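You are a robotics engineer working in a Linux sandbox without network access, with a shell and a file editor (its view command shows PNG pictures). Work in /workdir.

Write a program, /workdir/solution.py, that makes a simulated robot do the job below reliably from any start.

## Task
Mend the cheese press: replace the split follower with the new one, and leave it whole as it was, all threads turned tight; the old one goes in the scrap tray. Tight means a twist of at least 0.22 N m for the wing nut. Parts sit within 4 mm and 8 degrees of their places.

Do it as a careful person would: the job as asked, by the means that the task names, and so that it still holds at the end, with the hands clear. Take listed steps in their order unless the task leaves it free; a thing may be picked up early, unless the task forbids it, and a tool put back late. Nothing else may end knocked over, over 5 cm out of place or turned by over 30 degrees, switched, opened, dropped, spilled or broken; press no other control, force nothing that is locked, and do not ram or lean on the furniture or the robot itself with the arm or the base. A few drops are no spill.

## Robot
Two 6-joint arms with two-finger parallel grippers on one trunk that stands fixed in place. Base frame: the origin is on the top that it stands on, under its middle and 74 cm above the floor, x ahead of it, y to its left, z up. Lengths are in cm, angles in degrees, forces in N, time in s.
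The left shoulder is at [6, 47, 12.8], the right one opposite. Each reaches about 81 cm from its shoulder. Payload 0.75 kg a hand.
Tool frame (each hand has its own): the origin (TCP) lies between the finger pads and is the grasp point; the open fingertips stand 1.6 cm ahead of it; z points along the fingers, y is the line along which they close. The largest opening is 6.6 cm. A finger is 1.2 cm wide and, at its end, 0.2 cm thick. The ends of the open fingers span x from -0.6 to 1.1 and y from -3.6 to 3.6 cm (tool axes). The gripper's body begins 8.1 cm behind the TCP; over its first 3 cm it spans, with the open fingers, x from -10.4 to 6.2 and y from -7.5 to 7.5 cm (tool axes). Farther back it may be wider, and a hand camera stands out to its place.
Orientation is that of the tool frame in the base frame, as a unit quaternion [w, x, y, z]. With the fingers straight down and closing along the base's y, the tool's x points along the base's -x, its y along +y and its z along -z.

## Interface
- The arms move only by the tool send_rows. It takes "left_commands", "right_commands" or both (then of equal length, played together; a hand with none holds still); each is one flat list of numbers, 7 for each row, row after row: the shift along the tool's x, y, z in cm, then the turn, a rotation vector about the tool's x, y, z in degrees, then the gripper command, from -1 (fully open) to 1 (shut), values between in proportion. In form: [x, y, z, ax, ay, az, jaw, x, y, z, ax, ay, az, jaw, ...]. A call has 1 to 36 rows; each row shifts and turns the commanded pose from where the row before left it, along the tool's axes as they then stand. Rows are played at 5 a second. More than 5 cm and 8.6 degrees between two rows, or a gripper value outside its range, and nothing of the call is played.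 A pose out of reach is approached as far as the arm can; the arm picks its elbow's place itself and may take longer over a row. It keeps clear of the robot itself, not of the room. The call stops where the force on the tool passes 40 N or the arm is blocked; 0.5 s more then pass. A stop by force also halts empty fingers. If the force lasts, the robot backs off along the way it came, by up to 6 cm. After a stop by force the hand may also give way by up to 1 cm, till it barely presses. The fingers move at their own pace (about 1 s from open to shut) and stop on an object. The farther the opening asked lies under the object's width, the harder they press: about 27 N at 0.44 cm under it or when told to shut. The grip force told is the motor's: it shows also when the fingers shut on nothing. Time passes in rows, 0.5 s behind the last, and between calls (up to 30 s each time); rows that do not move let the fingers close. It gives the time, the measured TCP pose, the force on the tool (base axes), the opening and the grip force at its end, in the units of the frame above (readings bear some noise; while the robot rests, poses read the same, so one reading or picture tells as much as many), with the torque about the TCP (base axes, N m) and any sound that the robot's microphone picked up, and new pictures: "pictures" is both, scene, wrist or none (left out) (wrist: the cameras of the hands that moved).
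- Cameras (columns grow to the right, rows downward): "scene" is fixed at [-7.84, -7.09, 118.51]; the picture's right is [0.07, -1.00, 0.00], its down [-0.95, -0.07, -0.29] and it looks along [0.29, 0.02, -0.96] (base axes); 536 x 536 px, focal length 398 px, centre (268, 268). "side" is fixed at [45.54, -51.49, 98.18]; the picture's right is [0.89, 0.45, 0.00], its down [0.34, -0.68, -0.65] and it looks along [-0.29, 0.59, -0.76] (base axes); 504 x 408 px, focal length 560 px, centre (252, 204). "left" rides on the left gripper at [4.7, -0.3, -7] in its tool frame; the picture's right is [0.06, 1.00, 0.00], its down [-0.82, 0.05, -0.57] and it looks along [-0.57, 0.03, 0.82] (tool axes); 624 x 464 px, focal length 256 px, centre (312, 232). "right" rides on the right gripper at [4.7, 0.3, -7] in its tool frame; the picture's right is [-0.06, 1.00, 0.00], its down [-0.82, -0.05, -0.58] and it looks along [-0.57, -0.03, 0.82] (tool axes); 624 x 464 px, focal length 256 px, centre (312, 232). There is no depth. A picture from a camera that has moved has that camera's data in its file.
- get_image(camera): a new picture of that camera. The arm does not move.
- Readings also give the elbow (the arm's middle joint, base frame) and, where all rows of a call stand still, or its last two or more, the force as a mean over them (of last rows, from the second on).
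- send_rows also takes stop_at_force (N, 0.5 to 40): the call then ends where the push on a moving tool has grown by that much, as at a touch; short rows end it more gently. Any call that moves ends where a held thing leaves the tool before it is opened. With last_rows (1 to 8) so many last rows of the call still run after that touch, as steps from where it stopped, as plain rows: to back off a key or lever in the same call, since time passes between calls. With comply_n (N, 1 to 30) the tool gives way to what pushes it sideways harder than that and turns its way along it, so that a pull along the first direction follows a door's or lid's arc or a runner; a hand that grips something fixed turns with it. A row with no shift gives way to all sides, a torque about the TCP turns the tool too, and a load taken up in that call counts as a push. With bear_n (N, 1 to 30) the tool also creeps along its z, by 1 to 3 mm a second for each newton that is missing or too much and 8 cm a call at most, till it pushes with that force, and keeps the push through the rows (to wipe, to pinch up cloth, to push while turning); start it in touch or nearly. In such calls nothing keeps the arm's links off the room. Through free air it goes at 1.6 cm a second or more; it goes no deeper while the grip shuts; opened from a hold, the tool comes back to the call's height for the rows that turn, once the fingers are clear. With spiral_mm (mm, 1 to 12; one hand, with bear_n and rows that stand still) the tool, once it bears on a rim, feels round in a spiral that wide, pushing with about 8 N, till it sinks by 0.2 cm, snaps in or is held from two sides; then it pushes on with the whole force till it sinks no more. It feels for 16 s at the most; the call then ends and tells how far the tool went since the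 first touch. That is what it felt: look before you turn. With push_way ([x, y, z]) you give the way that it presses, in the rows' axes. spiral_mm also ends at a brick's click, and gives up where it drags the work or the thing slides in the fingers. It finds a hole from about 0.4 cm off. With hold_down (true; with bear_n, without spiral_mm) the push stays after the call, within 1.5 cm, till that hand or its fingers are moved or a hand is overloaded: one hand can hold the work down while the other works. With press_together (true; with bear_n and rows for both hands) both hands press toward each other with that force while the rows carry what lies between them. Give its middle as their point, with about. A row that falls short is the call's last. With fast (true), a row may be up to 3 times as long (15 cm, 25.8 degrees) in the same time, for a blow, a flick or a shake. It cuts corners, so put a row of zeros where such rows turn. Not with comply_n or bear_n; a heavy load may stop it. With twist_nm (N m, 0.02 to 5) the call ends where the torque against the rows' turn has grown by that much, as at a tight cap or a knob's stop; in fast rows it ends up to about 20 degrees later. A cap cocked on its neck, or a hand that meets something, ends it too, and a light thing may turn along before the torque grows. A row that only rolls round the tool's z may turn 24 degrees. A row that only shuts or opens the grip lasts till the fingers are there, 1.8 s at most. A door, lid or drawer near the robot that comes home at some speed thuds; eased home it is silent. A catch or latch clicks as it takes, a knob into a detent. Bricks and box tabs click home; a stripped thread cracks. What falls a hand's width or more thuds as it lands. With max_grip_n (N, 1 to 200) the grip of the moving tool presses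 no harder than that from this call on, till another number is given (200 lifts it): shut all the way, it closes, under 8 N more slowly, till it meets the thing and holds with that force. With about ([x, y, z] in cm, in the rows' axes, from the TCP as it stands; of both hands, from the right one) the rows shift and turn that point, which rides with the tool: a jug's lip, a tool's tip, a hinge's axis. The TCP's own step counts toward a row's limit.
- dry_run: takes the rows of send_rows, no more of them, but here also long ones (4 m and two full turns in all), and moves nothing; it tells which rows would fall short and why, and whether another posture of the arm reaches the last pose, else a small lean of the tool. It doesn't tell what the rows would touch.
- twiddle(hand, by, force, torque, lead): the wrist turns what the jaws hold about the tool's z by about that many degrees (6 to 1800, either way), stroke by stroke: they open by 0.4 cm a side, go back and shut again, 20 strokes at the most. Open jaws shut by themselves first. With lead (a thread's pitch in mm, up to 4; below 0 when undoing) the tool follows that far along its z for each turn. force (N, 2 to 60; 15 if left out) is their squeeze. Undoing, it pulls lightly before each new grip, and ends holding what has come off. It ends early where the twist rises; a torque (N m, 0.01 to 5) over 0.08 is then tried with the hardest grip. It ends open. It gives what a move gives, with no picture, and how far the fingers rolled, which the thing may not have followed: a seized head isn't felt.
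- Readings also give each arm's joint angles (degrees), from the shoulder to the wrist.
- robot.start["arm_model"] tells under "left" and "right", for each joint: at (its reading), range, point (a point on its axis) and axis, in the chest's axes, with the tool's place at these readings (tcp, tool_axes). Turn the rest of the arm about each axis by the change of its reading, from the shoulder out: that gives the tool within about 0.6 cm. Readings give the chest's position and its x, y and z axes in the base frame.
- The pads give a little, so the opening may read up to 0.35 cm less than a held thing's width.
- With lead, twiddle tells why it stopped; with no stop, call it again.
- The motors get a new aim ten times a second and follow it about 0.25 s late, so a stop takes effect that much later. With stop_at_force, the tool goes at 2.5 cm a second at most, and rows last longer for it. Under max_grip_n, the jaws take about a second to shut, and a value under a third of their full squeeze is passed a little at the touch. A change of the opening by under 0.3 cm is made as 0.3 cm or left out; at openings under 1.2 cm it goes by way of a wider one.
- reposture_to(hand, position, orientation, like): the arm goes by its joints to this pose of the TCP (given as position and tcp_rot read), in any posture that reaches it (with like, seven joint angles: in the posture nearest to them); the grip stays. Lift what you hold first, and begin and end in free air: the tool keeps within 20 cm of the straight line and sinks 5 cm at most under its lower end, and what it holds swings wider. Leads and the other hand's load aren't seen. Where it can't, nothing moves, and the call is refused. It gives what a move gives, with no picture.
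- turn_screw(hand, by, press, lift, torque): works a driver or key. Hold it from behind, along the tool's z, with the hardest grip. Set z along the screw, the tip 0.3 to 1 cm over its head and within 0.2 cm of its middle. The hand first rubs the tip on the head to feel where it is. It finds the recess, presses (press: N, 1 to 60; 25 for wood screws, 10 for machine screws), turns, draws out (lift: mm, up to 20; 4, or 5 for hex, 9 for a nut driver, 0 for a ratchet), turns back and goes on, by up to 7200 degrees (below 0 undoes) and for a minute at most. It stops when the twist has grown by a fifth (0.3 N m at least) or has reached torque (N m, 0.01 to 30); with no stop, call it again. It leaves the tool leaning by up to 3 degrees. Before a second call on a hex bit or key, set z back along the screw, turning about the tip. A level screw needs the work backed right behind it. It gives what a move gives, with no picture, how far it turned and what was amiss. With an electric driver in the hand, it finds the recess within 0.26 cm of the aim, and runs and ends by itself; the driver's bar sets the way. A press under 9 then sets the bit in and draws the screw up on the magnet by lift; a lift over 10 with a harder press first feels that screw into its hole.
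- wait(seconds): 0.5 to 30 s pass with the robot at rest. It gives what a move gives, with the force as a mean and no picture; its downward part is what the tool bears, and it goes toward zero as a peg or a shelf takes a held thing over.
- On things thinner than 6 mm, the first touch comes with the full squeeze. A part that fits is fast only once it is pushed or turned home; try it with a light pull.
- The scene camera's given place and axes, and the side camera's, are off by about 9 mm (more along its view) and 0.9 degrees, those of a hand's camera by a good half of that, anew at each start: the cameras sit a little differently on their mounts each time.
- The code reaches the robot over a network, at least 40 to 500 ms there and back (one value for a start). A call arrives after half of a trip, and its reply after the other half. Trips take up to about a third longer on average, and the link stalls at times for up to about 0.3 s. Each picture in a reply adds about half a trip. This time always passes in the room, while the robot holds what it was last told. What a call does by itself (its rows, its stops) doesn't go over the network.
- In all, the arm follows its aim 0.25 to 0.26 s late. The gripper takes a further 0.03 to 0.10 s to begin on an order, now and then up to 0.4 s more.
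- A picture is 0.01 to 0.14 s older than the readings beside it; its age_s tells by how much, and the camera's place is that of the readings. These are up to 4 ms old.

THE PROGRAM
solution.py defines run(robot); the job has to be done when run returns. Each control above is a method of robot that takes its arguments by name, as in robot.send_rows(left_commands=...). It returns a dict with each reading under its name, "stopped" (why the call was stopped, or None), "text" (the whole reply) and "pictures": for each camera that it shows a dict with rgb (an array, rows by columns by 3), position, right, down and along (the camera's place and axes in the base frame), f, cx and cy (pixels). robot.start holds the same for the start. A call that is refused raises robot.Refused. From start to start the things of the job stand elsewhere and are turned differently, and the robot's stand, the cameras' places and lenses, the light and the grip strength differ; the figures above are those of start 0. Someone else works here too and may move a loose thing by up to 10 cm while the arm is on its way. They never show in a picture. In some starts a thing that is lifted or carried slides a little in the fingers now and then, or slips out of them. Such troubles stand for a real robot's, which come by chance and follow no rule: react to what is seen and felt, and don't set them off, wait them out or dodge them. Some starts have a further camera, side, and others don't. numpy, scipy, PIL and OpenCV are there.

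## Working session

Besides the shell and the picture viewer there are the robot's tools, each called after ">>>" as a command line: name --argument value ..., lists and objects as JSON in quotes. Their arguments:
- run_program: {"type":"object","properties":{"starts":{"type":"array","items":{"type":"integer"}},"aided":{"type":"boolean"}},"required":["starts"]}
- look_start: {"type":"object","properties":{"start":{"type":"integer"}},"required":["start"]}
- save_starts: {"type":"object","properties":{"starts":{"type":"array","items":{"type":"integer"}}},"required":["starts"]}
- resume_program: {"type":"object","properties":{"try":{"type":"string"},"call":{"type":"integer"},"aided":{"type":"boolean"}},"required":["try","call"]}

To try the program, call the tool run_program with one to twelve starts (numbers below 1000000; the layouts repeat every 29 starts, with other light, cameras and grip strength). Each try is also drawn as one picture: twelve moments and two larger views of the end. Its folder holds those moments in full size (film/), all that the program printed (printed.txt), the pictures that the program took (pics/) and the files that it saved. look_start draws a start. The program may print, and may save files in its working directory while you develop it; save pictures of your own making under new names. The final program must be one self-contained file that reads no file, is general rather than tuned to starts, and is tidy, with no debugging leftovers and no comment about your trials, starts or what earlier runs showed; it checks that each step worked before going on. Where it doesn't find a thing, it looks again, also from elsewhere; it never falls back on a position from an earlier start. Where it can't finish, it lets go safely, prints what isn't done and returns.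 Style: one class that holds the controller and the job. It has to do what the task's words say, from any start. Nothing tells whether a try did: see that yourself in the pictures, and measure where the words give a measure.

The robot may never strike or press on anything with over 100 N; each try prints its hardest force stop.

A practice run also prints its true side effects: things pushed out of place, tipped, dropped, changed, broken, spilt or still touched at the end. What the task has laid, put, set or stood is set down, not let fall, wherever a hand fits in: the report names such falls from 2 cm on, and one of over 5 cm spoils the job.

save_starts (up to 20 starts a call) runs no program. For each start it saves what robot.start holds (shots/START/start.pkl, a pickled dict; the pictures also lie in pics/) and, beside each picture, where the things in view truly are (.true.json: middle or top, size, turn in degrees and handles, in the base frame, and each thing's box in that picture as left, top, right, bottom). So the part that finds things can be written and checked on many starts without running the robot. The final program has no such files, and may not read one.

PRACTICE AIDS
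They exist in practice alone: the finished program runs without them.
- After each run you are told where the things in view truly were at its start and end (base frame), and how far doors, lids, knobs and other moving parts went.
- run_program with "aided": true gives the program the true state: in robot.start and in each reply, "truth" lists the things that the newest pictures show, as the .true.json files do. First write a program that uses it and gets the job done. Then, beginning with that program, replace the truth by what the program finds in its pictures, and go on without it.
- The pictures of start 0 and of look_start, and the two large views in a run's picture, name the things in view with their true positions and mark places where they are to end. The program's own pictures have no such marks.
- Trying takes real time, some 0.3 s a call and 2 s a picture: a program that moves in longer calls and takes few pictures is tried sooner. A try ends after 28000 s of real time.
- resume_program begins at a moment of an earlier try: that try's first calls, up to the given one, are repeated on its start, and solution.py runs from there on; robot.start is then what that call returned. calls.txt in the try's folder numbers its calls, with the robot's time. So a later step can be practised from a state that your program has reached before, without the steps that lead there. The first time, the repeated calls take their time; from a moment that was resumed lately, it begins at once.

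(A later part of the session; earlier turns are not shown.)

```bash
cd /workdir; cat src/d_map.py src/e_move.py
```

```text
    # -------------------------------------------------------------- planning

    def chart(self, views):
        """Maps the table top, and what else stands on it, by the wood's colour."""
        shape = MAP_SHAPE[:2]
        table, foreign = np.zeros(shape, bool), np.zeros(shape, bool)
        sure = (norm(MAP_POINTS - self.position("base"), axis=1) < 20).reshape(shape)
        for view in views:
            eye, pixels = self.position(view.eye), self.project(view, MAP_POINTS)
            shown = inside(view, pixels) & np.isinf(self.render(view, pixels, self.nodes)[0])
            shown &= norm(MAP_POINTS - eye, axis=1) < 1.35 * eye[2]
            shown = ndimage.binary_erosion(shown.reshape(shape), iterations=2, border_value=1)
            warmth = sample(view.tones, pixels.reshape(*shape, 2)) @ [1, 0, -1]
            if (shown & sure).sum() > 30:
                warmth /= np.percentile(warmth[shown & sure], 65)
                table |= ndimage.binary_opening(shown & (warmth > 0.8) & (warmth < 1.5), np.ones((4, 4)))
                patches = ndimage.label(table)[0]
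                table &= np.bincount(patches.ravel())[patches] > 100
                foreign |= shown & (warmth < 0.55)
                sure = table
        hull = cv2.convexHull(cv2.findNonZero(table.astype(np.uint8)))
        top = cv2.fillConvexPoly(np.zeros(shape, np.uint8), hull, 1)
        clutter = top & foreign & ~table
        for change, size in ((cv2.MORPH_CLOSE, 3), (cv2.MORPH_OPEN, 5), (cv2.MORPH_CLOSE, 17)):
            clutter = cv2.morphologyEx(clutter, change, np.ones((size, size), np.uint8))
        self.table, self.clutter = top > clutter, clutter > 0

    def heights(self, without):
        """How high things stand over each cell of the table, one of them left out."""
        heights, sky = UNKNOWN_HEIGHT * self.clutter.ravel(), np.array([0, 0, 1e4])
        for name in SOLIDS:
            back = inv(self.pose(name))
            near = np.flatnonzero((norm(carry(back, MAP_POINTS)[:, :2], axis=1) < 16) | (name == "stand"))
            for solid in self.nodes[name].solids if name not in (without, "mast") else []:
                for corner in lattice((-0.25, 0.25), (-0.25, 0.25), [0]):
                    ways = unit(MAP_POINTS[near] + corner - sky)
                    distance = strike(solid, carry(back, sky), ways @ back[:3, :3].T)[0]
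                    heights[near] = np.maximum(heights[near], sky[2] + distance * ways[:, 2])
        return heights.reshape(MAP_SHAPE[:2])

    def room(self, without):
        """The distance from each cell of the workspace to the nearest obstacle."""
        heights = self.heights(without)
        heights[:, [0, -1]] = np.inf
        room = ndimage.distance_transform_edt(np.arange(MAP_SHAPE[2]) > heights[..., None] + 0.5)
        cells = carry(inv(self.pose("mast")), MAP_CORNER + lattice(*map(range, MAP_SHAPE)))
        return np.minimum(room, norm(cells[:, :2], axis=1).reshape(MAP_SHAPE) - MAST_RADIUS - 1)

    def footprint(self, name):
        """Points on the rim of a part's foot, and its middle."""
        part = PARTS[name]
        points = lattice(np.linspace(-0.5, 0.5, 9), (-0.5, 0, 0.5), [0])
        return (unit(points) / 2 if part.round else points) * (part.length, part.breadth, 0)

    def clearance(self, hand, poses, room, load=()):
        """How near the hand, its arm and these further points come to anything, at each pose."""
        shoulder = self.arms[hand].shoulder
        points = np.array([(0, 0, -HAND_LENGTH), *HAND_OUTLINE, *load])
        points = np.einsum("nij,pj->pni", poses[:, :3, :3], points) + poses[:, :3, 3]
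        half = (points[0] - shoulder) / 2
        upward = unit([0, 0, 1] - unit(half) * unit(half)[:, 2:])
        bend = upward * np.sqrt(np.maximum(LINK_LENGTH ** 2 - (half ** 2).sum(1, keepdims=True), 0))
        links = np.array([shoulder + (1 + t) * half + (1 - abs(t)) * bend for t in np.linspace(-0.5, 1, 10)])
        return np.minimum(look_up(room, points).min(0), look_up(room, links).min(0) - LINK_RADIUS)

    def strain(self, hand, points, heading, lean, room, rise):
        """How awkward it is to work with the fingertips at each of these points, and `rise` above."""
        pose, offsets = stance((0, 0, 0), heading, lean), points - self.arms[hand].shoulder
        poses = np.tile(pose, (len(points), 1, 1))
        poses[:, :3, 3] += points
        gap = self.clearance(hand, poses, room)
        reach = norm(offsets + carry(pose, (0, 0, -HAND_LENGTH)) + (0, 0, rise), axis=1)
        azimuth = bearing(offsets.T)
        roll = abs(wrap(heading - azimuth))
        cost = (np.maximum(abs(reach - 36) - 13, 0) ** 2 / 25 + np.maximum(5 - gap, 0) ** 2
                + (roll / 100) ** 4 + (azimuth / 140) ** 4 + lean / 5)
        possible = (reach < WRIST_REACH) & (roll < (40 if lean else 160)) & (abs(azimuth) < 160) & (gap > 1)
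        return np.where(possible, cost, np.inf)

    def route(self, name, goal):
        """Chooses the hand, the grasp and the pose with which a part best goes to its goal:
        the "press", the "tray", the "table", or a "relay" spot that both hands reach."""
        part, pose, room = PARTS[name], self.pose(name), self.room(name)
        tips, circle = np.array([0, 0, part.tips]), np.arange(-180, 180, 15.0)
        parent, fixed = {"press": "base", "tray": "tray"}.get(goal), goal == "press" and name == "bar"
        if parent:
            points = carry(self.pose(parent), [SEATS[name] if goal == "press" else (0, 0, TRAY_FLOOR)])
            crowding = np.zeros((len(circle), 1))
        else:
            points, crowding = self.free_spots(name, circle)
        grips = circle if part.round else np.array([0.0, 180.0])
        headings = yaw_of(self.pose("base")) + grips if fixed else circle

        def strains(hand, feet, headings, lean):
            rise = part.entry + 1.5 - feet[0, 2] if feet[0, 2] > 6 else 6
            return np.array([self.strain(hand, feet + tips, heading, lean, room, rise) for heading in headings])

        if not len(points):
            return None
        leans = (0, 7, 14, 21) if name in FOLLOWERS else (0,)
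        puts = {(hand, lean): strains(hand, points, headings, lean) for hand in HANDS for lean in leans}
        best = SimpleNamespace(cost=np.inf)
        for (hand, lean), put in puts.items():
            take = strains(hand, pose[None, :3, 3], yaw_of(pose) + grips, lean)
            cost = put + take if fixed else put + take.min() + crowding
            if goal == "relay":
                cost = cost + np.min([other.min(0) for key, other in puts.items() if key[0] != hand], 0)
            i, j = np.unravel_index(cost.argmin(), cost.shape)
            if cost[i, j] < best.cost:
                grip = grips[i if fixed else take.argmin()]
                best = SimpleNamespace(cost=cost[i, j], hand=hand, grasp=stance(tips, grip, lean), parent=parent,
                                       local=inv(self.pose(parent)) @ upright(points[j], headings[i] - grip))
        if np.isinf(best.cost):
            return None
        if not parent:
            self.spots[name] = best.local
        return best

    def free_spots(self, name, yaws):
        """Points on the table, and how crowded the part would lie there at each of these yaws."""
        free = self.table & (self.heights(name) < 0.3)
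        for other, pose in self.spots.items():
            if other != name:
                extent = np.array([PARTS[other].length, PARTS[other].breadth]) / 2
                free &= (abs(carry(inv(pose), MAP_POINTS)[:, :2]) > extent).any(1).reshape(free.shape)
        margins = ndimage.distance_transform_edt(free)
        points = MAP_POINTS[(margins.ravel() > 3) & (MAP_POINTS.sum(1) % 2 == 0)]
        margin = np.array([look_up(margins, points[:, None] + carry(upright((0, 0, 0), yaw), self.footprint(name))).min(1)
                           for yaw in yaws])
        cost = np.maximum(5.5 - margin, 0) ** 2 / 2 + norm(points - self.position("base"), axis=1) / 20
        return points, np.where(margin > 1.5, cost, np.inf)

    def window(self, nut):
        """The hand for a nut, and the middle heading of the half turn that it best rolls through."""
        room, point, options = self.room(nut), carry(self.pose("base"), [SEATS[nut]]), []
        for hand, roll in itertools.product(HANDS, steps(60, 10)):
            heading = bearing(point[0] - self.arms[hand].shoulder) + roll
            cost = sum(self.strain(hand, point, heading + turn, 0, room, 3.5)[0] for turn in steps(90, 30))
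            options.append((cost, hand, heading))
        cost, hand, heading = min(options)
        if np.isinf(cost):
            raise Unfinished(f"the {nut} is out of reach")
        return hand, heading

    def nearest_hand(self, name):
        return min(HANDS, key=lambda hand: norm(self.position(name) - self.arms[hand].shoulder))

    # ---------------------------------------------------------------- moving

    def held(self, hand):
        return next((name for name in PARTS if self.nodes[name].parent == hand), None)

    def send(self, hand, moves, **options):
        """Plays rows of shift and turn with the present grip. Returns why they were stopped, or None."""
        arm, stopped = self.arms[hand], None
        rows = [[*move, arm.jaw] for move in moves]
        while rows and not stopped:
            commands, rows = np.ravel(rows[:36]).tolist(), rows[36:]
            stopped = self.read(self.robot.send_rows(**{hand + "_commands": commands}, **options))["stopped"]
        if stopped:
            arm.lag = np.zeros(6)
        name = self.held(hand)
        if name and arm.opening < PARTS[name].width - 0.9:
            self.hand_on(name, None, spread(1, 10))
            raise Setback(f"the {name} slipped out of the fingers")
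        return stopped

    def grip(self, hand, opening):
        arm = self.arms[hand]
        jaw = 1 - 2 * opening / FULL_OPENING
        if jaw != arm.jaw:
            arm.jaw = jaw
            self.send(hand, np.zeros((2, 6)))

    def roll(self, hand, angle, pace=22.5, **options):
        """Turns the hand about its fingers, counter-clockwise from above."""
        count = int(abs(angle) / pace) + 1
        return self.send(hand, [(0, 0, 0, 0, 0, -angle / count)] * count, **options)

    def follow(self, hand, poses, **options):
        """Leads the tool through these poses, aiming ahead of each joint by what friction holds it back."""
        arm, moves = self.arms[hand], []
        angles = arm.angles
        command = self.forward(hand, angles + arm.lag)[0]
        for pose in poses:
            goal = self.inverse(hand, pose @ inv(self.nodes[hand].local), angles + arm.errors) - arm.errors
            arm.lag = np.clip(arm.lag + 6 * (goal - angles), -STICTION, STICTION)
            step = inv(command) @ self.forward(hand, goal + arm.lag)[0]
            moves.append(np.r_[step[:3, 3], turn_of(step) / DEG])
            angles, command = goal, command @ step
        return self.send(hand, moves, **options)

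    def path(self, hand, corners, pace):
        """Poses `pace` apart through these polar corners, each no higher than the arm reaches there."""
        shoulder, poses = self.arms[hand].shoulder, []
        for a, b in zip(corners, corners[1:]):
            radius, azimuth, height, roll, *tilt = b - a
            length = norm([radius, azimuth * DEG * max(a[0], b[0]), height])
            swing = abs(azimuth) * np.sin(max(norm(a[4:]), norm(b[4:])) * DEG)
            count = int(max(length / pace, (norm([azimuth + roll, *tilt]) + swing) / 7)) + 1
            poses += [from_polar(shoulder, self.within_reach(hand, polar)) for polar in np.linspace(a, b, count + 1)[1:]]
        return poses

    def within_reach(self, hand, polar):
        shoulder = self.arms[hand].shoulder
        wrist = carry(from_polar(shoulder, polar), (0, 0, -HAND_LENGTH)) - shoulder
        highest = np.sqrt(max((WRIST_REACH + 0.3) ** 2 - wrist[:2] @ wrist[:2], 100))
        return polar - [0, 0, max(wrist[2] - highest, 0), 0, 0, 0]

    def move(self, hand, goal, pace=2.5, **options):
        shoulder = self.arms[hand].shoulder
        corners = [to_polar(shoulder, self.pose(hand)), to_polar(shoulder, goal)]
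        return self.follow(hand, self.path(hand, corners, pace), **options)

    def rise(self, hand, height, pace=2.5, **options):
        return self.move(hand, raised(self.pose(hand), height), pace, **options)

    def settle(self, hand, goal, tolerance, lever=5.0):
        """Moves in free air until the tool, and a point `lever` from it, are within `tolerance` of the goal."""
        for _ in range(5):
            gap = inv(goal) @ self.pose(hand)
            if norm(carry(gap, FINGERTIP) - FINGERTIP) < tolerance and lever * norm(turn_of(gap)) < tolerance:
                break
            if self.move(hand, goal, 1.5):
                raise Setback(f"the {hand} hand met something")

    def travel(self, hand, goal):
        """Goes up, across and down, by the shortest way that keeps hand and load clear."""
        shoulder, name = self.arms[hand].shoulder, self.held(hand)
        room, pace = self.room(name), 2.5 if name else 3.2
        points = FINGERTIP + lattice([0], (-3.5, 0, 3.5), [0])
        if name:
            points = np.vstack([points, carry(self.nodes[name].local, self.footprint(name))])
        start, end = to_polar(shoulder, self.pose(hand)), to_polar(shoulder, goal)
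        ways = []
        for height, radius in itertools.product(np.arange(max(start[2], end[2]), 38, 3), (np.inf, 42, 30)):
            a, b = (np.r_[polar[:2], height, polar[3:]] for polar in (start, end))
            drawn_in = [np.r_[radius, polar[1:]] for polar in (a, b) if polar[0] > radius]
            corners = [self.within_reach(hand, polar) for polar in (a, *drawn_in, b)]
            poses = self.path(hand, corners, pace)
            gaps = self.clearance(hand, np.array(poses), room, points)
            ways.append(((np.maximum(4 - gaps, 0) ** 3).sum() + (len(poses) + height) / 10, corners))
        corners = min(ways, key=lambda way: way[0])[1] if ways else []
        stopped = self.follow(hand, self.path(hand, [start, *corners, self.within_reach(hand, end)], pace))
        if stopped or norm((self.pose(hand) - goal)[:2, 3]) > 2.5:
            raise Setback(f"the {hand} hand was held up on its way")

    def rest(self, hand):
        goal = rigid(self.arms[hand].shoulder + REST) @ FINGERS_DOWN
        if norm((self.pose(hand) - goal)[:3, 3]) > 4:
            self.travel(hand, goal)

    def reach(self, hand, goal):
        """Travels once the other hand is out of the way."""
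        self.rest(HANDS[hand == "left"])
        self.travel(hand, goal)
```

```bash
cd /workdir; cat src/f_job.py dev/harness.py dev/rp.py dev/nutlog.py dev/show.sh dev/build.sh
```

```text
    # --------------------------------------------------------------- the job

    def survey(self):
        for hand in HANDS:
            self.grip(hand, FULL_OPENING)
            self.rest(hand)
            if not self.calibrate_camera(hand, self.picture(hand)):
                raise Unfinished("camera")
        for name, seat in SEATS.items():
            if name != "new follower":
                self.place(name, "base", rigid(seat), spread((0.06, 0.06, 0.02), (0.05, 0.05, 5 if name in NUTS else 0.3)))
        view = self.picture("scene")
        for name in ("base", "tray", "new follower"):
            if not self.find(view, name):
                raise Unfinished(name)
        for hand in sorted(HANDS, key=lambda hand: hand != self.nearest_hand("base")):
            point = self.position("base" if hand == self.nearest_hand("base") else "tray")
            shoulder = self.arms[hand].shoulder
            radius, azimuth = norm((point - shoulder)[:2]), bearing(point - shoulder)
            self.reach(hand, from_polar(shoulder, (max(radius - 4, 22), azimuth, 29, 0, 0, 0)))
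            self.first_look(hand)
            self.roll(hand, 50 * np.sign(-azimuth))
            self.look(hand)
            self.rest(hand)
        self.chart(self.picture(camera) for camera in ("scene", *HANDS))

    def over_nut(self, nut, heading):
        """The tool's pose for turning a nut: its roll axis lies along the stud."""
        point = carry(self.pose("base"), (*SEATS[nut][:2], self.nodes[nut].local[2, 3] + 0.4))
        return stance(point, heading) @ rigid((FINGERTIP[0], 0, 0))

    def straddle(self, nut, way):
        """Sets open fingers on both sides of a nut's hub, ready to turn it this way.
        Returns the hand and the heading at which its strokes end."""
        hand, middle = self.window(nut)
        heading = middle - way * 25 + wrap(yaw_of(self.pose(nut)) - middle + way * 25, 180)
        heading = np.clip(heading, middle - 95, middle + 95)
        self.grip(hand, FULL_OPENING)
        self.reach(hand, raised(self.over_nut(nut, middle), 4.5))
        self.look(hand)
        self.roll(hand, heading - middle)
        self.look(hand)
        self.move(hand, raised(self.over_nut(nut, heading), 1.2))
        self.look(hand)
        self.settle(hand, self.over_nut(nut, heading), 0.1)
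        return hand, middle + way * 90

    def stroke(self, hand, nut, way, end, pace=22.5, **options):
        """Grips a nut and turns it up to the heading `end`. Returns how far it went."""
        before = self.arms[hand].angles[5]
        angle = way * (wrap(way * (end - yaw_of(self.pose(hand) @ FINGERS_DOWN)) - 90) + 90)
        self.grip(hand, 0)
        stopped = self.roll(hand, angle, pace, **options)
        turned = (self.arms[hand].angles[5] - before) / DEG
        node = self.nodes[nut]
        height = np.clip(node.local[2, 3] + turned / 360 * THREAD_PITCH, SEATS[nut][2], THREAD_START)
        yaw = yaw_of(inv(self.pose("base")) @ self.pose(hand))
        self.place(nut, "base", upright((*SEATS[nut][:2], height), yaw), spread((0.02, 0.02, 0.03), (0.1, 0.1, 12)))
        return turned, stopped

    def wind_back(self, hand, nut, way, end):
        self.grip(hand, FULL_OPENING)
        self.roll(hand, wrap(end - way * 90 - yaw_of(self.pose(hand) @ FINGERS_DOWN)) - way * 90)
        self.settle(hand, self.over_nut(nut, end - way * 180), 0.12)

    def unscrew(self, nut):
        hand, end = self.straddle(nut, 1)
        turned = 0
        for count in range(20):
            turned += self.stroke(hand, nut, 1, end)[0]
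            self.wind_back(hand, nut, 1, end)
            if count % 4 == 0:
                self.look(hand)
            if turned > 6.3 * 360:
                break
        self.stroke(hand, nut, 1, end - 90)
        self.grip(hand, FULL_OPENING)
        self.rise(hand, 4)
        self.look(hand)

    def run_down(self, nut):
        hand, end = self.straddle(nut, -1)
        for count in range(10):
            self.stroke(hand, nut, -1, end, twist_nm=0.25)
            self.wind_back(hand, nut, -1, end)
            if count % 4 == 1:
                self.look(hand)
        self.rise(hand, 4)

    def tighten(self, nut):
        hand, end = self.straddle(nut, -1)
        arm = self.arms[hand]
        for count in range(8):
            stopped = self.stroke(hand, nut, -1, end, 8, twist_nm=0.2)[1]
            if stopped:
                for _ in range(15):
                    self.send(hand, [(0, 0, 0, 0, 0, 3)] + [np.zeros(6)] * 2)
                    if arm.twist > TIGHT_TORQUE:
                        self.roll(hand, 3)
                        self.grip(hand, FULL_OPENING)
                        self.rise(hand, 4)
                        self.look(hand)
                        return
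            self.wind_back(hand, nut, -1, end)
        raise Unfinished(f"the {nut} did not come tight")

    def take(self, hand, name, grasp):
        part, arm = PARTS[name], self.arms[hand]
        self.grip(hand, part.opening)
        self.reach(hand, raised(self.pose(name) @ grasp, 7))
        self.look(hand)
        self.move(hand, raised(self.pose(name) @ grasp, part.height - part.tips + 0.7))
        self.look(hand)
        self.settle(hand, self.pose(name) @ grasp, 0.1)
        self.grip(hand, 0)
        if abs(arm.opening - part.width) > 0.6:
            self.grip(hand, part.opening)
            self.rise(hand, 4)
            raise Setback(f"the fingers missed the {name}")
        lift = part.entry + 1.5 - self.position(name)[2] if self.nodes[name].parent == "base" else 2
        self.hand_on(name, hand, spread(0.15, 2))
        self.rise(hand, lift, 0.5)
        self.look(hand)

    def put(self, hand, name, parent, local):
        part = PARTS[name]

        def goal(height):
            return raised(self.pose(parent) @ local, height) @ inv(self.nodes[name].local)

        entry = part.entry - local[2, 3] if parent == "base" else 0
        self.reach(hand, goal(entry + (1.8 if parent == "base" else 3.5)))
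        self.look(hand)
        if parent == "base":
            self.settle(hand, goal(entry + 0.7), 0.12)
            self.look(hand)
            self.settle(hand, goal(entry + 0.3), 0.06, 10 if name == "bar" else 4)
            self.move(hand, goal(entry - 0.5), 0.25, stop_at_force=10)
            self.look(hand)
        self.move(hand, goal(-0.15), 0.4, stop_at_force=12)
        self.look(hand)
        self.hand_on(name, parent, spread(0.15, 2))
        self.assume(name, local, spread((10, 10, 0.05), (0.2, 0.2, 90)))
        self.grip(hand, part.opening)
        self.rise(hand, part.height - part.tips + 2, 1.5)
        self.look(hand)

    def bring(self, name, goal):
        for _ in range(3):
            plan = self.route(name, goal)
            direct = plan is not None
            plan = plan or self.route(name, "relay")
            if not plan:
                raise Unfinished(f"the {name} can't be brought to the {goal}")
            if goal == "press" and name in NUTS:
                plan.local[2, 3] = THREAD_START
            self.take(plan.hand, name, plan.grasp)
            self.put(plan.hand, name, plan.parent, plan.local)
            self.spots.pop(name, None)
            if direct:
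                return

    def reserve(self):
        """Keeps room on the table for the big parts before the small ones are put down."""
        before = self.snapshot()
        for name in (*NUTS, "bar", "block"):
            self.nodes[name].solids = []
        if not self.route("split follower", "tray"):
            self.route("split follower", "relay")
        self.restore(before)
        self.route("bar", "table")

    def mend(self):
        self.survey()
        self.reserve()
        for nut in NUTS:
            self.unscrew(nut)
            self.bring(nut, "table")
        for name, goal in (("bar", "table"), ("block", "table"), ("split follower", "tray"),
                           ("new follower", "press"), ("block", "press"), ("bar", "press")):
            self.bring(name, goal)
        for nut in NUTS:
            self.bring(nut, "press")
            self.run_down(nut)
        for nut in NUTS[::-1]:
            self.tighten(nut)
        for hand in HANDS:
            self.rest(hand)


def run(robot):
    PressMender(robot).mend()


# ======================= dev harness
import pickle, time, traceback, inspect
np.set_printoptions(precision=2, suppress=True, linewidth=220)
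class Rec:
    def __init__(s, robot):
        s.r = robot; s.start = robot.start; s.Refused = robot.Refused; s.calls = []; s.truth = robot.start.get('truth'); s.clock = 0; s.snaps = []
    def __getattr__(s, name):
        def call(**kw):
            o = getattr(s.r, name)(**kw)
            slim = {k: v for k, v in o.items() if k != 'pictures'}
            slim['pictures'] = {c: {k: v for k, v in p.items() if k != 'rgb'} for c, p in (o.get('pictures') or {}).items()}
            s.calls.append((name, kw, slim, where()))
            if o.get('truth'): s.truth = o['truth']
            s.clock = o.get('clock', s.clock)
            if name == 'send_rows':
                h = 'left' if 'left_commands' in kw else 'right'
                snd = [l for l in o['text'].split('\n') if 'sound' in l or 'heard' in l]
                print(len(s.calls), 't%.0f' % s.clock, where(), h[0], len(kw[h + '_commands']) // 7, np.array(o[h + '_position']), 'F', np.array(o[h + '_wrist_force']), 'Tz', o[h + '_ft_torque'][2], 'w', o[h + '_gripper_width'], ('STOP ' + o['stopped'][:110]) if o['stopped'] else '', *snd)
            return o
        return call
def where():
    f = inspect.currentframe(); out = []
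    while f:
        n = f.f_code.co_name
        if n == 'mend': break
        if n not in ('where', 'call', 'send', 'follow', 'wrapped', 'picture', '<genexpr>', '<lambda>'): out.append(n)
        f = f.f_back
    return '/'.join(out[::-1][-4:])
TRUE = {'base': ('press base', 9.25), 'new follower': ('new follower', 1.55), 'split follower': ('split follower', 1.55), 'block': ('pusher block', 2.5), 'bar': ('press bar', 0.9), 'first nut': ('wing nut', 1.22), 'second nut': ('wing nut', 1.22), 'mould': ('cheese mould', 4), 'tray': ('scrap', .4)}
def versus(J, truth, names):
    out = ''
    for n in names:
        if n in TRUE and truth:
            c = carry(J.pose(n), (0, 0, TRUE[n][1])); ts = [t for t in truth if t['name'] == TRUE[n][0]]
            if ts:
                t = min(ts, key=lambda t: norm(t.get('centre', t.get('top')) - c))
                out += ' | %s %s' % (n, c - t.get('centre', t.get('top')))
                if n in ('base', 'bar') + NUTS: out += ' y%.1f' % wrap(yaw_of(J.pose(n)) - t['yaw'], 180)
                if t.get('tilt') or tilt_of(J.pose(n)) > 1: out += ' tilt %.1f/%s' % (tilt_of(J.pose(n)), t.get('tilt'))
    return out
def run(robot):
    R = Rec(robot); J = PressMender(R); t0 = time.time()
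    pic, fit, settle = J.picture, J.fit, J.settle
    def picture(camera):
        v = pic(camera); R.snaps.append((len(R.calls), camera, where(), J.snapshot(), J.table, J.clutter, dict(J.spots))); return v
    def wrapped(view, names=None):
        o = fit(view, names)
        print('  FIT', len(R.calls), where(), {k[:6]: round(float(v), 2) for k, v in sorted(o.items())}, versus(J, R.truth, sorted(o))); return o
    J.picture, J.fit = picture, wrapped
    def wrapped(hand, goal, *a, **k):
        o = settle(hand, goal, *a, **k); print('  SETTLED', (J.pose(hand) - goal)[:3, 3], turn_of(inv(goal) @ J.pose(hand)) / DEG); return o
    J.settle = wrapped
    for E in (Setback, Unfinished):
        E.__init__ = lambda s, *a: print('!!!!', type(s).__name__, len(R.calls), *a)
    try: J.mend()
    except Exception: print('!!!! CRASH', traceback.format_exc())
    finally:
        R.snaps.append((len(R.calls), None, 'end', J.snapshot(), J.table, J.clutter, dict(J.spots)))
        st = dict(robot.start); st['pictures'] = {c: {k: v for k, v in p.items() if k != 'rgb'} for c, p in st['pictures'].items()}
        pickle.dump((st, R.calls, R.snaps), open('log.pkl', 'wb'))
        print('END clock', R.clock, 'real %.0f' % (time.time() - t0), 'cpu %.0f' % time.process_time(), 'pictures', len(R.snaps)); print(' ' * 3000)
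"""Offline access to logged runs."""
import glob,pickle,sys,time,json
from lv import grid,zoom
exec(''.join(open(f).read() for f in sorted(glob.glob('/workdir/src/[a-z]_*.py'))))
exec(open('/workdir/dev/harness.py').read())
class Run:
    def __init__(s,name):
        s.dir=sorted(glob.glob('/workdir/runs/'+name))[0];s.name=s.dir.split('/')[-1]
        s.start,s.calls,s.snaps=pickle.load(open(s.dir+'/log.pkl','rb'))
    def rgb(s,n,c):
        fs=sorted(glob.glob(f'{s.dir}/pics/*_{c}.png'),key=lambda f:int(f.split('/')[-1].split('_')[0]))
        return cv2.imread(fs[sum(c in x[2]['pictures'] for x in s.calls[:n])])[...,::-1].copy()
    def view(s,n):
        (c,p),=s.calls[n-1][2]['pictures'].items();return make_view(c,dict(p,rgb=s.rgb(n,c)))
    def truth(s,n): return s.calls[n-1][2].get('truth')
    def at(s,n=None):
        sn=s.snaps[-1] if n is None else [x for x in s.snaps if x[0]==n][0]
        J=PressMender(SimpleNamespace(start=s.start));J.restore(sn[3]);J.table,J.clutter,J.spots=sn[4:7];J.spots=dict(J.spots)
        for k in SOLIDS:
            if J.nodes[k].solids: J.nodes[k].solids=SOLIDS[k]
        return J,(s.view(sn[0]) if sn[1] else None)
def runs(pat): return [Run(d.split('/')[-1]) for d in sorted(glob.glob('/workdir/runs/'+pat),key=lambda d:(d.split('/')[-1][:3],int(d.split('start')[-1]))) if glob.glob(d+'/log.pkl')]
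def draw(J,v,sc=1,crop=None,txt=None,names=None):
    im=zoom((v.image-15).clip(0,255).astype(np.uint8),sc,crop,txt);o=np.array(crop[:2]) if crop else 0
    for p in (J.edges(v,names or list(J.nodes)).pixel-o+.5)*sc-.5: cv2.circle(im,tuple((p*16).round().astype(int)),12,(0,255,255),-1,cv2.LINE_AA,4)
    return im
from rp import *
R=Run(sys.argv[1]);a,b=int(sys.argv[2]),int(sys.argv[3])
for i,(name,kw,o,wh) in enumerate(R.calls[a-1:b],a):
    if name!='send_rows': print(i,name,wh.split('/')[-1]);continue
    h='left' if 'left_commands' in kw else 'right';p=np.array(o[h+'_position']);T=o['truth']
    n=min([t for t in T if t['name']=='wing nut'],key=lambda t:norm(t['centre']-p));B=[t for t in T if t['name']=='press base'][0]
    rows=np.array(kw[h+'_commands']).reshape(-1,7)
    print(i,'/'.join(w[:5] for w in wh.split('/')[-2:]),'%.0f'%rows[:,5].sum(),p,'j%.0f'%o[h+'_joint angles'][6],'F',np.round(o[h+'_wrist_force']).astype(int),'T',o[h+'_ft_torque'][2],'w',o[h+'_gripper_width'],'| nut-p',np.round(n['centre']-p,1),'%.0f'%n['yaw'],'base',B['centre'][:2],B['yaw'],B['tilt'] or '',(o['stopped'] or '')[20:70])
#!/bin/bash
# show.sh run from to [name]
python3 - "$@" <<'PY'
import sys,re,glob
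run,a,b=sys.argv[1],int(sys.argv[2]),int(sys.argv[3]);names=sys.argv[4:];n=0
for l in open(glob.glob('/workdir/runs/'+run)[0]+'/printed.txt'):
    l=l.rstrip();m=re.match(r' *(?:FIT )?(\d+) ',l)
    if m: n=int(m.group(1))
    if not a<=n<=b or not l.strip(): continue
    if 'FIT' in l:
        p=l.split(' | ');d=eval(p[0][p[0].index('{'):])
        l=p[0][:p[0].index('{')]+' '.join(f'{k[:5].strip()}:{v*100:.0f}' for k,v in d.items())+' '+' '.join(x for x in p[1:] if x.startswith(tuple(names+['base'])))
    print(re.sub(r' +',' ',l).replace('bring/','').replace('[ ','[').replace(' ]',']'))
PY
#!/bin/bash
cd /workdir
cat src/[a-z]_*.py > solution.py
[ "$1" = final ] || cat dev/harness.py >> solution.py
python3 -c "import solution" && rm -rf __pycache__
```

```bash
cd /workdir/dev; python3 nutlog.py 008_start22 600 708 | cut -c1-170
```

```text
600 settl/move -0 [ 0.41 20.63 19.14] j144 F [-3 -9  3] T -0.07 w 6.59 | nut-p [ 1.9  0.6 -0.7] 64 base [10.8, 26.4] 31.0  
601 settl/move 1 [ 0.29 20.63 19.24] j144 F [ 2  7 -6] T 0.0 w 6.59 | nut-p [ 2.   0.6 -0.8] 64 base [10.8, 26.4] 31.0  
602 strok/grip 0 [ 0.27 20.61 19.26] j144 F [1 4 0] T -0.02 w 1.58 | nut-p [ 2.   0.6 -0.9] 64 base [10.8, 26.4] 31.0  
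603 strok/roll 185 [ 0.36 20.65 19.17] j-40 F [3 7 0] T 0.11 w 1.56 | nut-p [ 1.9  0.6 -0.9] -118 base [10.8, 26.4] 32.0  
604 wind_/grip 0 [ 0.21 20.53 19.28] j-41 F [ 1  7 -4] T -0.06 w 6.59 | nut-p [ 2.1  0.7 -1. ] -118 base [10.8, 26.4] 32.0  
605 wind_/roll -180 [ 0.18 20.52 19.31] j139 F [ 0  1 -2] T 0.01 w 6.59 | nut-p [ 2.1  0.7 -1. ] -118 base [10.8, 26.4] 32.0  
606 settl/move -1 [ 0.45 20.52 19.06] j140 F [ -2 -10   4] T -0.05 w 6.59 | nut-p [ 1.8  0.7 -0.8] -118 base [10.8, 26.4] 32.0  
607 settl/move 2 [ 0.37 20.61 19.22] j139 F [ 1 -3 -5] T 0.02 w 6.59 | nut-p [ 1.9  0.6 -0.9] -118 base [10.8, 26.4] 32.0  
608 strok/grip 0 [ 0.31 20.64 19.33] j139 F [-1 -5  0] T 0.01 w 1.56 | nut-p [ 2.   0.6 -1. ] -118 base [10.8, 26.4] 31.0  
609 strok/roll 180 [ 0.22 20.71 19.29] j-41 F [ 0  1 -4] T 0.08 w 1.56 | nut-p [ 2.   0.6 -1. ] 63 base [10.7, 26.5] 31.0  
610 wind_/grip 0 [ 0.2  20.71 19.32] j-41 F [ 0  2 -5] T 0.0 w 6.59 | nut-p [ 2.   0.6 -1. ] 63 base [10.7, 26.5] 31.0  
611 wind_/roll -180 [ 0.21 20.74 19.42] j139 F [-1 -3 -5] T 0.01 w 6.59 | nut-p [ 2.   0.6 -1.1] 63 base [10.7, 26.5] 31.0  
612 settl/move -2 [ 0.47 20.47 19.01] j140 F [1 3 1] T -0.02 w 6.59 | nut-p [ 1.7  0.8 -0.7] 63 base [10.7, 26.5] 31.0  
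613 settl/move 2 [ 0.32 20.62 19.13] j139 F [-1 -9  2] T 0.0 w 6.59 | nut-p [ 1.9  0.7 -0.8] 63 base [10.7, 26.5] 31.0  
614 strok/grip 0 [ 0.18 20.71 19.08] j139 F [-2 -8  4] T -0.02 w 1.56 | nut-p [ 2.   0.6 -0.8] 63 base [10.7, 26.5] 31.0  
615 strok/roll 180 [ 0.22 20.74 19.  ] j-40 F [-1 -8 -1] T 0.11 w 1.56 | nut-p [ 2.   0.6 -0.8] -117 base [10.7, 26.5] 31.0  
616 wind_/grip 0 [ 0.23 20.77 19.01] j-41 F [-1 -7 -1] T 0.02 w 6.59 | nut-p [ 2.   0.5 -0.8] -117 base [10.7, 26.5] 31.0  
617 wind_/roll -180 [ 0.22 20.82 19.02] j140 F [ 0 -5  0] T 0.02 w 6.59 | nut-p [ 2.   0.5 -0.8] -117 base [10.7, 26.5] 31.0  
618 settl/move -0 [ 0.41 20.48 19.1 ] j140 F [ 0  8 -3] T -0.04 w 6.59 | nut-p [ 1.8  0.8 -0.9] -117 base [10.7, 26.5] 31.0  
619 settl/move 1 [ 0.29 20.52 19.13] j140 F [ -1 -10   4] T 0.04 w 6.59 | nut-p [ 1.9  0.8 -0.9] -117 base [10.7, 26.5] 31.0  
620 strok/grip 0 [ 0.19 20.69 19.07] j139 F [-1 -6  2] T -0.01 w 1.56 | nut-p [ 2.   0.6 -0.9] -117 base [10.7, 26.5] 31.0  
621 strok/roll 180 [ 0.28 20.74 19.  ] j-41 F [-1 -3  0] T -0.02 w 1.56 | nut-p [ 1.9  0.6 -0.9] 63 base [10.7, 26.5] 31.0  
622 wind_/grip 0 [ 0.27 20.74 19.02] j-41 F [ 0  0 -2] T 0.0 w 6.57 | nut-p [ 1.9  0.6 -0.9] 63 base [10.7, 26.5] 31.0  
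623 wind_/roll -180 [ 0.18 20.7  19.03] j139 F [-1 -4  1] T 0.0 w 6.57 | nut-p [ 2.   0.6 -0.9] 63 base [10.7, 26.5] 31.0  
624 settl/move -2 [ 0.56 20.56 19.18] j140 F [ 2  7 -6] T 0.07 w 6.57 | nut-p [ 1.6  0.7 -1.1] 63 base [10.7, 26.5] 31.0  
625 settl/move 2 [ 0.35 20.5  19.17] j139 F [0 0 6] T 0.03 w 6.57 | nut-p [ 1.8  0.8 -1.1] 63 base [10.7, 26.5] 31.0  
626 settl/move -0 [ 0.31 20.55 18.96] j139 F [ 1 -1  3] T 0.0 w 6.57 | nut-p [ 1.9  0.8 -0.9] 63 base [10.7, 26.5] 31.0  
627 strok/grip 0 [ 0.18 20.71 18.88] j139 F [0 1 4] T 0.01 w 1.58 | nut-p [ 2.   0.6 -0.8] 63 base [10.7, 26.5] 31.0  
628 strok/roll 180 [ 0.19 20.74 18.84] j53 F [ 0  0 -2] T -0.07 w 1.58 | nut-p [ 2.   0.6 -0.7] -22 base [10.7, 26.5] 31.0  eft hand): the torque grew by the amount asked
629 tight 3 [ 0.2  20.74 18.85] j52 F [-2 -2  2] T 0.18 w 1.58 | nut-p [ 2.   0.6 -0.8] -24 base [10.7, 26.5] 31.0  
630 tight 3 [ 0.2  20.74 18.85] j49 F [-1  2 -3] T 0.22 w 1.58 | nut-p [ 2.   0.6 -0.8] -25 base [10.7, 26.5] 31.0  
631 tight 3 [ 0.19 20.74 18.85] j46 F [ 0  1 -2] T 0.24 w 1.58 | nut-p [ 2.   0.6 -0.8] -28 base [10.7, 26.5] 31.0  
632 tight 3 [ 0.2  20.74 18.85] j43 F [-1 -2  1] T 0.25 w 1.58 | nut-p [ 2.   0.6 -0.8] -30 base [10.7, 26.5] 31.0  
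633 tight 3 [ 0.19 20.74 18.85] j41 F [ 0  1 -2] T 0.24 w 1.58 | nut-p [ 2.   0.6 -0.8] -32 base [10.7, 26.5] 31.0  
634 tight 3 [ 0.19 20.75 18.85] j38 F [ 0 -2  0] T 0.24 w 1.58 | nut-p [ 2.   0.6 -0.8] -34 base [10.7, 26.5] 31.0  
635 tight 3 [ 0.2  20.75 18.85] j34 F [-2 -1  0] T 0.27 w 1.6 | nut-p [ 2.   0.6 -0.8] -37 base [10.7, 26.5] 31.0  
636 tight 3 [ 0.19 20.76 18.85] j32 F [ 1  5 -2] T 0.31 w 1.6 | nut-p [ 2.   0.5 -0.8] -39 base [10.7, 26.5] 31.0  
637 tight 3 [ 0.21 20.76 18.84] j29 F [-1 -5  4] T 0.31 w 1.6 | nut-p [ 2.   0.5 -0.7] -41 base [10.7, 26.5] 31.0  
638 tight 3 [ 0.21 20.76 18.84] j26 F [-2 -5  3] T 0.29 w 1.6 | nut-p [ 2.   0.5 -0.7] -44 base [10.7, 26.5] 31.0  
639 tight 3 [ 0.21 20.76 18.84] j23 F [-1 -4  4] T 0.3 w 1.6 | nut-p [ 2.   0.5 -0.7] -47 base [10.7, 26.5] 31.0  
640 tight 3 [ 0.22 20.76 18.84] j20 F [-2 -4  2] T 0.32 w 1.61 | nut-p [ 2.   0.5 -0.7] -50 base [10.7, 26.5] 31.0  
641 tight 3 [ 0.22 20.76 18.84] j17 F [-2 -3  3] T 0.33 w 1.61 | nut-p [ 2.   0.5 -0.7] -52 base [10.7, 26.5] 31.0  
642 tight 3 [ 0.22 20.77 18.83] j14 F [-1 -2  0] T 0.34 w 1.61 | nut-p [ 2.   0.5 -0.7] -55 base [10.7, 26.5] 31.0  
643 tight 3 [ 0.22 20.77 18.83] j11 F [-2  1 -3] T 0.39 w 1.61 | nut-p [ 2.   0.5 -0.7] -58 base [10.7, 26.5] 31.0  
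644 wind_/grip 0 [ 0.26 20.76 18.85] j9 F [ 0  2 -1] T 0.04 w 6.59 | nut-p [ 1.9  0.5 -0.8] -59 base [10.7, 26.5] 31.0  
645 wind_/roll -130 [ 0.28 20.75 18.85] j139 F [ 0 -3  2] T -0.04 w 6.59 | nut-p [ 1.9  0.6 -0.8] -59 base [10.7, 26.5] 31.0  
646 settl/move -1 [ 0.36 20.52 18.92] j140 F [ 0 -2 -5] T 0.01 w 6.59 | nut-p [ 1.8  0.8 -0.8] -59 base [10.7, 26.5] 31.0  
647 settl/move 1 [ 0.24 20.6  19.15] j139 F [-1 -9  3] T -0.02 w 6.59 | nut-p [ 2.   0.7 -1. ] -59 base [10.7, 26.5] 31.0  
648 settl/move -0 [ 0.41 20.67 19.02] j139 F [ 0  6 -3] T 0.05 w 6.59 | nut-p [ 1.8  0.6 -0.9] -59 base [10.7, 26.5] 31.0  
649 strok/grip 0 [ 0.32 20.75 18.95] j139 F [ 1 10  0] T 0.05 w 4.08 | nut-p [ 1.9  0.4 -0.8] -58 base [10.7, 26.4] 31.0  
650 strok/roll 180 [ 0.29 20.75 18.88] j134 F [ 0 -2  0] T -0.41 w 4.07 | nut-p [ 1.9  0.4 -0.8] -57 base [10.7, 26.4] 31.0  ft hand): the torque grew by the amount asked
651 tight 3 [ 0.29 20.75 18.88] j135 F [-2 -5  4] T 0.01 w 4.07 | nut-p [ 1.9  0.4 -0.8] -56 base [10.7, 26.4] 31.0  
652 tight 3 [ 0.29 20.74 18.88] j133 F [-1 -5  1] T 0.27 w 4.07 | nut-p [ 1.9  0.5 -0.8] -58 base [10.7, 26.4] 31.0  
653 tight 3 [ 0.31 20.74 18.87] j131 F [ 0 -3  0] T 0.41 w 4.07 | nut-p [ 1.9  0.5 -0.8] -59 base [10.7, 26.4] 31.0  
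654 tight 3 [ 0.34 20.75 18.85] j128 F [-1 -2  2] T 0.45 w 4.07 | nut-p [ 1.9  0.4 -0.8] -60 base [10.7, 26.4] 31.0  
655 tight 3 [ 0.4  20.74 18.82] j125 F [-2 -6  2] T 0.42 w 4.05 | nut-p [ 1.8  0.5 -0.7] -60 base [10.7, 26.4] 31.0  
656 tight 3 [ 0.43 20.74 18.81] j121 F [ 0 -1  0] T 0.4 w 4.05 | nut-p [ 1.8  0.5 -0.7] -61 base [10.7, 26.4] 31.0  
657 tight 3 [ 0.47 20.74 18.78] j118 F [ 0 -2  0] T 0.23 w 4.03 | nut-p [ 1.7  0.5 -0.7] -61 base [10.7, 26.4] 31.0  
658 tight 3 [ 0.49 20.73 18.76] j114 F [ 1  5 -2] T 0.2 w 3.99 | nut-p [ 1.7  0.5 -0.7] -61 base [10.7, 26.4] 31.0  
659 tight 3 [ 0.5  20.72 18.75] j110 F [ 1  3 -1] T 0.08 w 3.93 | nut-p [ 1.7  0.6 -0.6] -61 base [10.7, 26.4] 31.0  
660 tight 3 [ 0.52 20.72 18.75] j107 F [ 1 -4  0] T 0.01 w 3.88 | nut-p [ 1.7  0.6 -0.6] -61 base [10.7, 26.5] 31.0  
661 tight 3 [ 0.59 20.68 18.78] j103 F [ 0 -2 -1] T -0.02 w 2.53 | nut-p [ 1.2  1.  -0.6] -51 base [10.5, 26.6] 30.0  ft hand): the held thing left the tool; the comman
662 tight 3 [ 0.53 20.68 18.74] j99 F [-2 -3  2] T -0.17 w 2.45 | nut-p [ 1.2  1.  -0.6] -50 base [10.4, 26.6] 30.0  
663 tight 3 [ 0.54 20.69 18.73] j95 F [ 1 -1  2] T -0.2 w 2.34 | nut-p [ 1.2  1.  -0.6] -49 base [10.4, 26.6] 30.0  
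664 tight 3 [ 0.41 20.82 18.72] j94 F [-1  1  2] T -0.01 w 1.6 | nut-p [ 1.4  0.7 -0.6] -32 base [10.4, 26.5] 30.0  
665 tight 3 [ 0.43 20.79 18.72] j91 F [0 2 2] T 0.05 w 1.58 | nut-p [ 1.4  0.7 -0.6] -32 base [10.4, 26.5] 30.0  
666 wind_/grip 0 [ 0.5  20.71 18.74] j90 F [-1 -1  2] T -0.01 w 6.59 | nut-p [ 1.3  0.8 -0.6] -32 base [10.4, 26.5] 30.0  
667 wind_/roll -49 [ 0.55 20.7  18.73] j139 F [-1  1  0] T -0.03 w 6.59 | nut-p [ 1.2  0.8 -0.6] -32 base [10.4, 26.5] 30.0  
668 settl/move -0 [ 0.34 20.5  19.01] j140 F [ 0 -2 -4] T -0.05 w 6.59 | nut-p [ 1.5  1.  -0.9] -32 base [10.4, 26.5] 30.0  
669 strok/grip 0 [-0.59 20.58 19.24] j139 F [-4 -3  0] T -0.07 w 2.72 | nut-p [ 2.6  0.3 -1.1] -18 base [10.5, 26.2] 32.0  
670 strok/roll 180 [-0.19 20.48 19.26] j86 F [-1  0  2] T -0.1 w 1.58 | nut-p [ 2.1  0.5 -1.2] -36 base [10.4, 26.2] 31.0  ft hand): the torque grew by the amount asked; 
671 tight 3 [-0.19 20.48 19.26] j85 F [1 1 0] T 0.21 w 1.56 | nut-p [ 2.1  0.5 -1.2] -37 base [10.4, 26.2] 31.0  
672 tight 3 [-0.19 20.48 19.26] j82 F [ 0 -5  4] T 0.21 w 1.58 | nut-p [ 2.1  0.5 -1.2] -38 base [10.4, 26.2] 31.0  
673 tight 3 [-0.19 20.48 19.26] j80 F [-1 -5  3] T 0.24 w 1.58 | nut-p [ 2.1  0.5 -1.2] -39 base [10.4, 26.2] 31.0  
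674 tight 3 [-0.18 20.49 19.26] j76 F [-2 -4  6] T 0.26 w 1.58 | nut-p [ 2.1  0.5 -1.2] -41 base [10.4, 26.2] 31.0  
675 tight 3 [-0.2  20.5  19.25] j74 F [-1  0  2] T 0.32 w 1.6 | nut-p [ 2.1  0.5 -1.1] -42 base [10.4, 26.2] 31.0  
676 tight 3 [-0.23 20.52 19.26] j71 F [-2 -3  6] T 0.25 w 1.61 | nut-p [ 2.1  0.5 -1.2] -43 base [10.4, 26.2] 31.0  
677 tight 3 [-0.25 20.54 19.26] j68 F [0 2 0] T 0.32 w 1.61 | nut-p [ 2.2  0.5 -1.2] -43 base [10.4, 26.2] 31.0  
678 tight 3 [-0.27 20.57 19.26] j65 F [0 1 2] T 0.27 w 1.63 | nut-p [ 2.2  0.4 -1.2] -44 base [10.4, 26.2] 31.0  
679 tight 3 [-0.29 20.61 19.25] j62 F [-2  2  2] T 0.23 w 1.63 | nut-p [ 2.2  0.4 -1.1] -44 base [10.4, 26.2] 31.0  
680 tight 3 [-0.34 20.68 19.24] j57 F [-1  0  4] T 0.01 w 1.61 | nut-p [ 2.2  0.3 -1.1] -44 base [10.4, 26.2] 31.0  
681 tight 3 [-0.35 20.73 19.23] j54 F [0 4 2] T 0.02 w 1.58 | nut-p [ 2.2  0.3 -1.1] -44 base [10.4, 26.2] 31.0  
682 tight 3 [-0.34 20.78 19.24] j51 F [0 7 1] T 0.11 w 1.56 | nut-p [ 2.2  0.2 -1.1] -44 base [10.4, 26.2] 31.0  
683 tight 3 [-0.34 20.82 19.24] j49 F [1 9 0] T 0.11 w 1.54 | nut-p [ 2.2  0.2 -1.1] -44 base [10.4, 26.2] 31.0  
684 tight 3 [-0.35 20.87 19.25] j46 F [-2  4  5] T 0.14 w 1.5 | nut-p [ 2.2  0.1 -1.1] -44 base [10.4, 26.2] 31.0  
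685 tight 3 [-0.36 20.91 19.24] j43 F [-3  3  9] T 0.14 w 1.5 | nut-p [ 2.3  0.1 -1.1] -44 base [10.4, 26.2] 31.0  
686 wind_/grip 0 [-0.2  20.59 19.18] j42 F [ 0  4 -2] T 0.01 w 6.57 | nut-p [ 2.1  0.4 -1.1] -45 base [10.4, 26.2] 31.0  
687 wind_/roll -98 [-0.13 20.58 19.19] j140 F [ 0 -2 -1] T 0.04 w 6.57 | nut-p [ 2.   0.4 -1.1] -45 base [10.4, 26.2] 31.0  
688 settl/move -0 [ 0.32 20.59 19.14] j139 F [-1 -8  4] T 0.01 w 6.57 | nut-p [ 1.6  0.4 -1. ] -45 base [10.4, 26.2] 31.0  
689 strok/grip 0 [ 0.22 20.69 18.98] j139 F [-2 -6  3] T -0.03 w 4.08 | nut-p [ 1.7  0.3 -0.9] -44 base [10.4, 26.2] 31.0  
690 strok/roll 180 [ 0.24 20.68 18.95] j135 F [ 1 -2 -1] T -0.31 w 4.08 | nut-p [ 1.7  0.3 -0.8] -48 base [10.4, 26.2] 31.0  ft hand): the torque grew by the amount asked
691 tight 3 [ 0.25 20.68 18.95] j135 F [ 0 -3  2] T 0.09 w 4.08 | nut-p [ 1.6  0.3 -0.8] -48 base [10.4, 26.2] 31.0  
692 tight 3 [ 0.27 20.67 18.94] j133 F [-2 -4  1] T 0.28 w 4.07 | nut-p [ 1.6  0.3 -0.8] -49 base [10.4, 26.2] 31.0  
693 tight 3 [ 0.31 20.67 18.91] j130 F [ 0 -1  0] T 0.37 w 4.07 | nut-p [ 1.6  0.3 -0.8] -49 base [10.4, 26.2] 31.0  
694 tight 3 [ 0.39 20.64 18.89] j126 F [0 1 0] T 0.18 w 4.03 | nut-p [ 1.5  0.4 -0.8] -50 base [10.4, 26.2] 31.0  
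695 tight 3 [ 0.44 20.64 18.88] j123 F [ 0 -1  0] T 0.1 w 3.97 | nut-p [ 1.5  0.4 -0.8] -50 base [10.4, 26.2] 31.0  
696 tight 3 [ 0.63 20.53 18.91] j119 F [ 2 -1  0] T -0.02 w 2.72 | nut-p [ 0.9  0.8 -0.8] -47 base [10.1, 26.4] 30.0  ft hand): the held thing left the tool; the comman
697 tight 3 [ 0.67 20.54 18.92] j116 F [-2 -4  2] T 0.08 w 2.7 | nut-p [ 0.8  0.8 -0.8] -47 base [10.1, 26.4] 30.0  
698 tight 3 [ 0.71 20.53 18.91] j114 F [ 1 -2  0] T 0.1 w 2.68 | nut-p [ 0.8  0.8 -0.8] -47 base [10.1, 26.4] 30.0  
699 tight 3 [ 1.22 20.5  18.88] j109 F [4 2 1] T -0.13 w 2.07 | nut-p [ 0.3  0.8 -0.8] -36 base [10.1, 26.4] 30.0  
700 tight 3 [ 1.56 20.64 18.85] j106 F [7 2 4] T -0.29 w 0.47 | nut-p [-0.2  0.8 -0.8] -6 base [10.1, 26.3] 30.0  
701 tight 3 [ 1.55 20.67 18.84] j103 F [7 1 8] T -0.29 w 0.4 | nut-p [-0.2  0.7 -0.7] -3 base [10.1, 26.3] 30.0  
702 tight 3 [ 1.54 20.68 18.84] j100 F [4 1 4] T -0.16 w 0.34 | nut-p [-0.1  0.6 -0.7] -2 base [10.1, 26.3] 30.0  
703 tight 3 [ 1.53 20.66 18.84] j98 F [5 0 4] T -0.06 w 0.32 | nut-p [-0.1  0.6 -0.7] -2 base [10.1, 26.3] 30.0  
704 tight 3 [ 1.52 20.63 18.84] j96 F [ 6  6 -1] T 0.1 w 0.32 | nut-p [-0.1  0.7 -0.7] -2 base [10.1, 26.3] 30.0  
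705 tight 3 [ 1.54 20.55 18.84] j93 F [6 4 1] T 0.08 w 0.32 | nut-p [-0.1  0.8 -0.7] -4 base [10.1, 26.3] 30.0  
706 wind_/grip 0 [ 0.73 20.61 18.85] j92 F [1 0 2] T 0.03 w 6.59 | nut-p [ 0.7  0.7 -0.8] -5 base [10.1, 26.3] 30.0  
707 wind_/roll -46 [ 0.72 20.59 18.82] j138 F [ 0  3 -3] T 0.05 w 6.59 | nut-p [ 0.7  0.7 -0.7] -5 base [10.1, 26.3] 30.0  
708 settl/move -1 [ 0.27 20.57 19.08] j140 F [ 0  0 -6] T -0.01 w 6.59 | nut-p [ 1.1  0.7 -1. ] -5 base [10.1, 26.3] 30.0  
```

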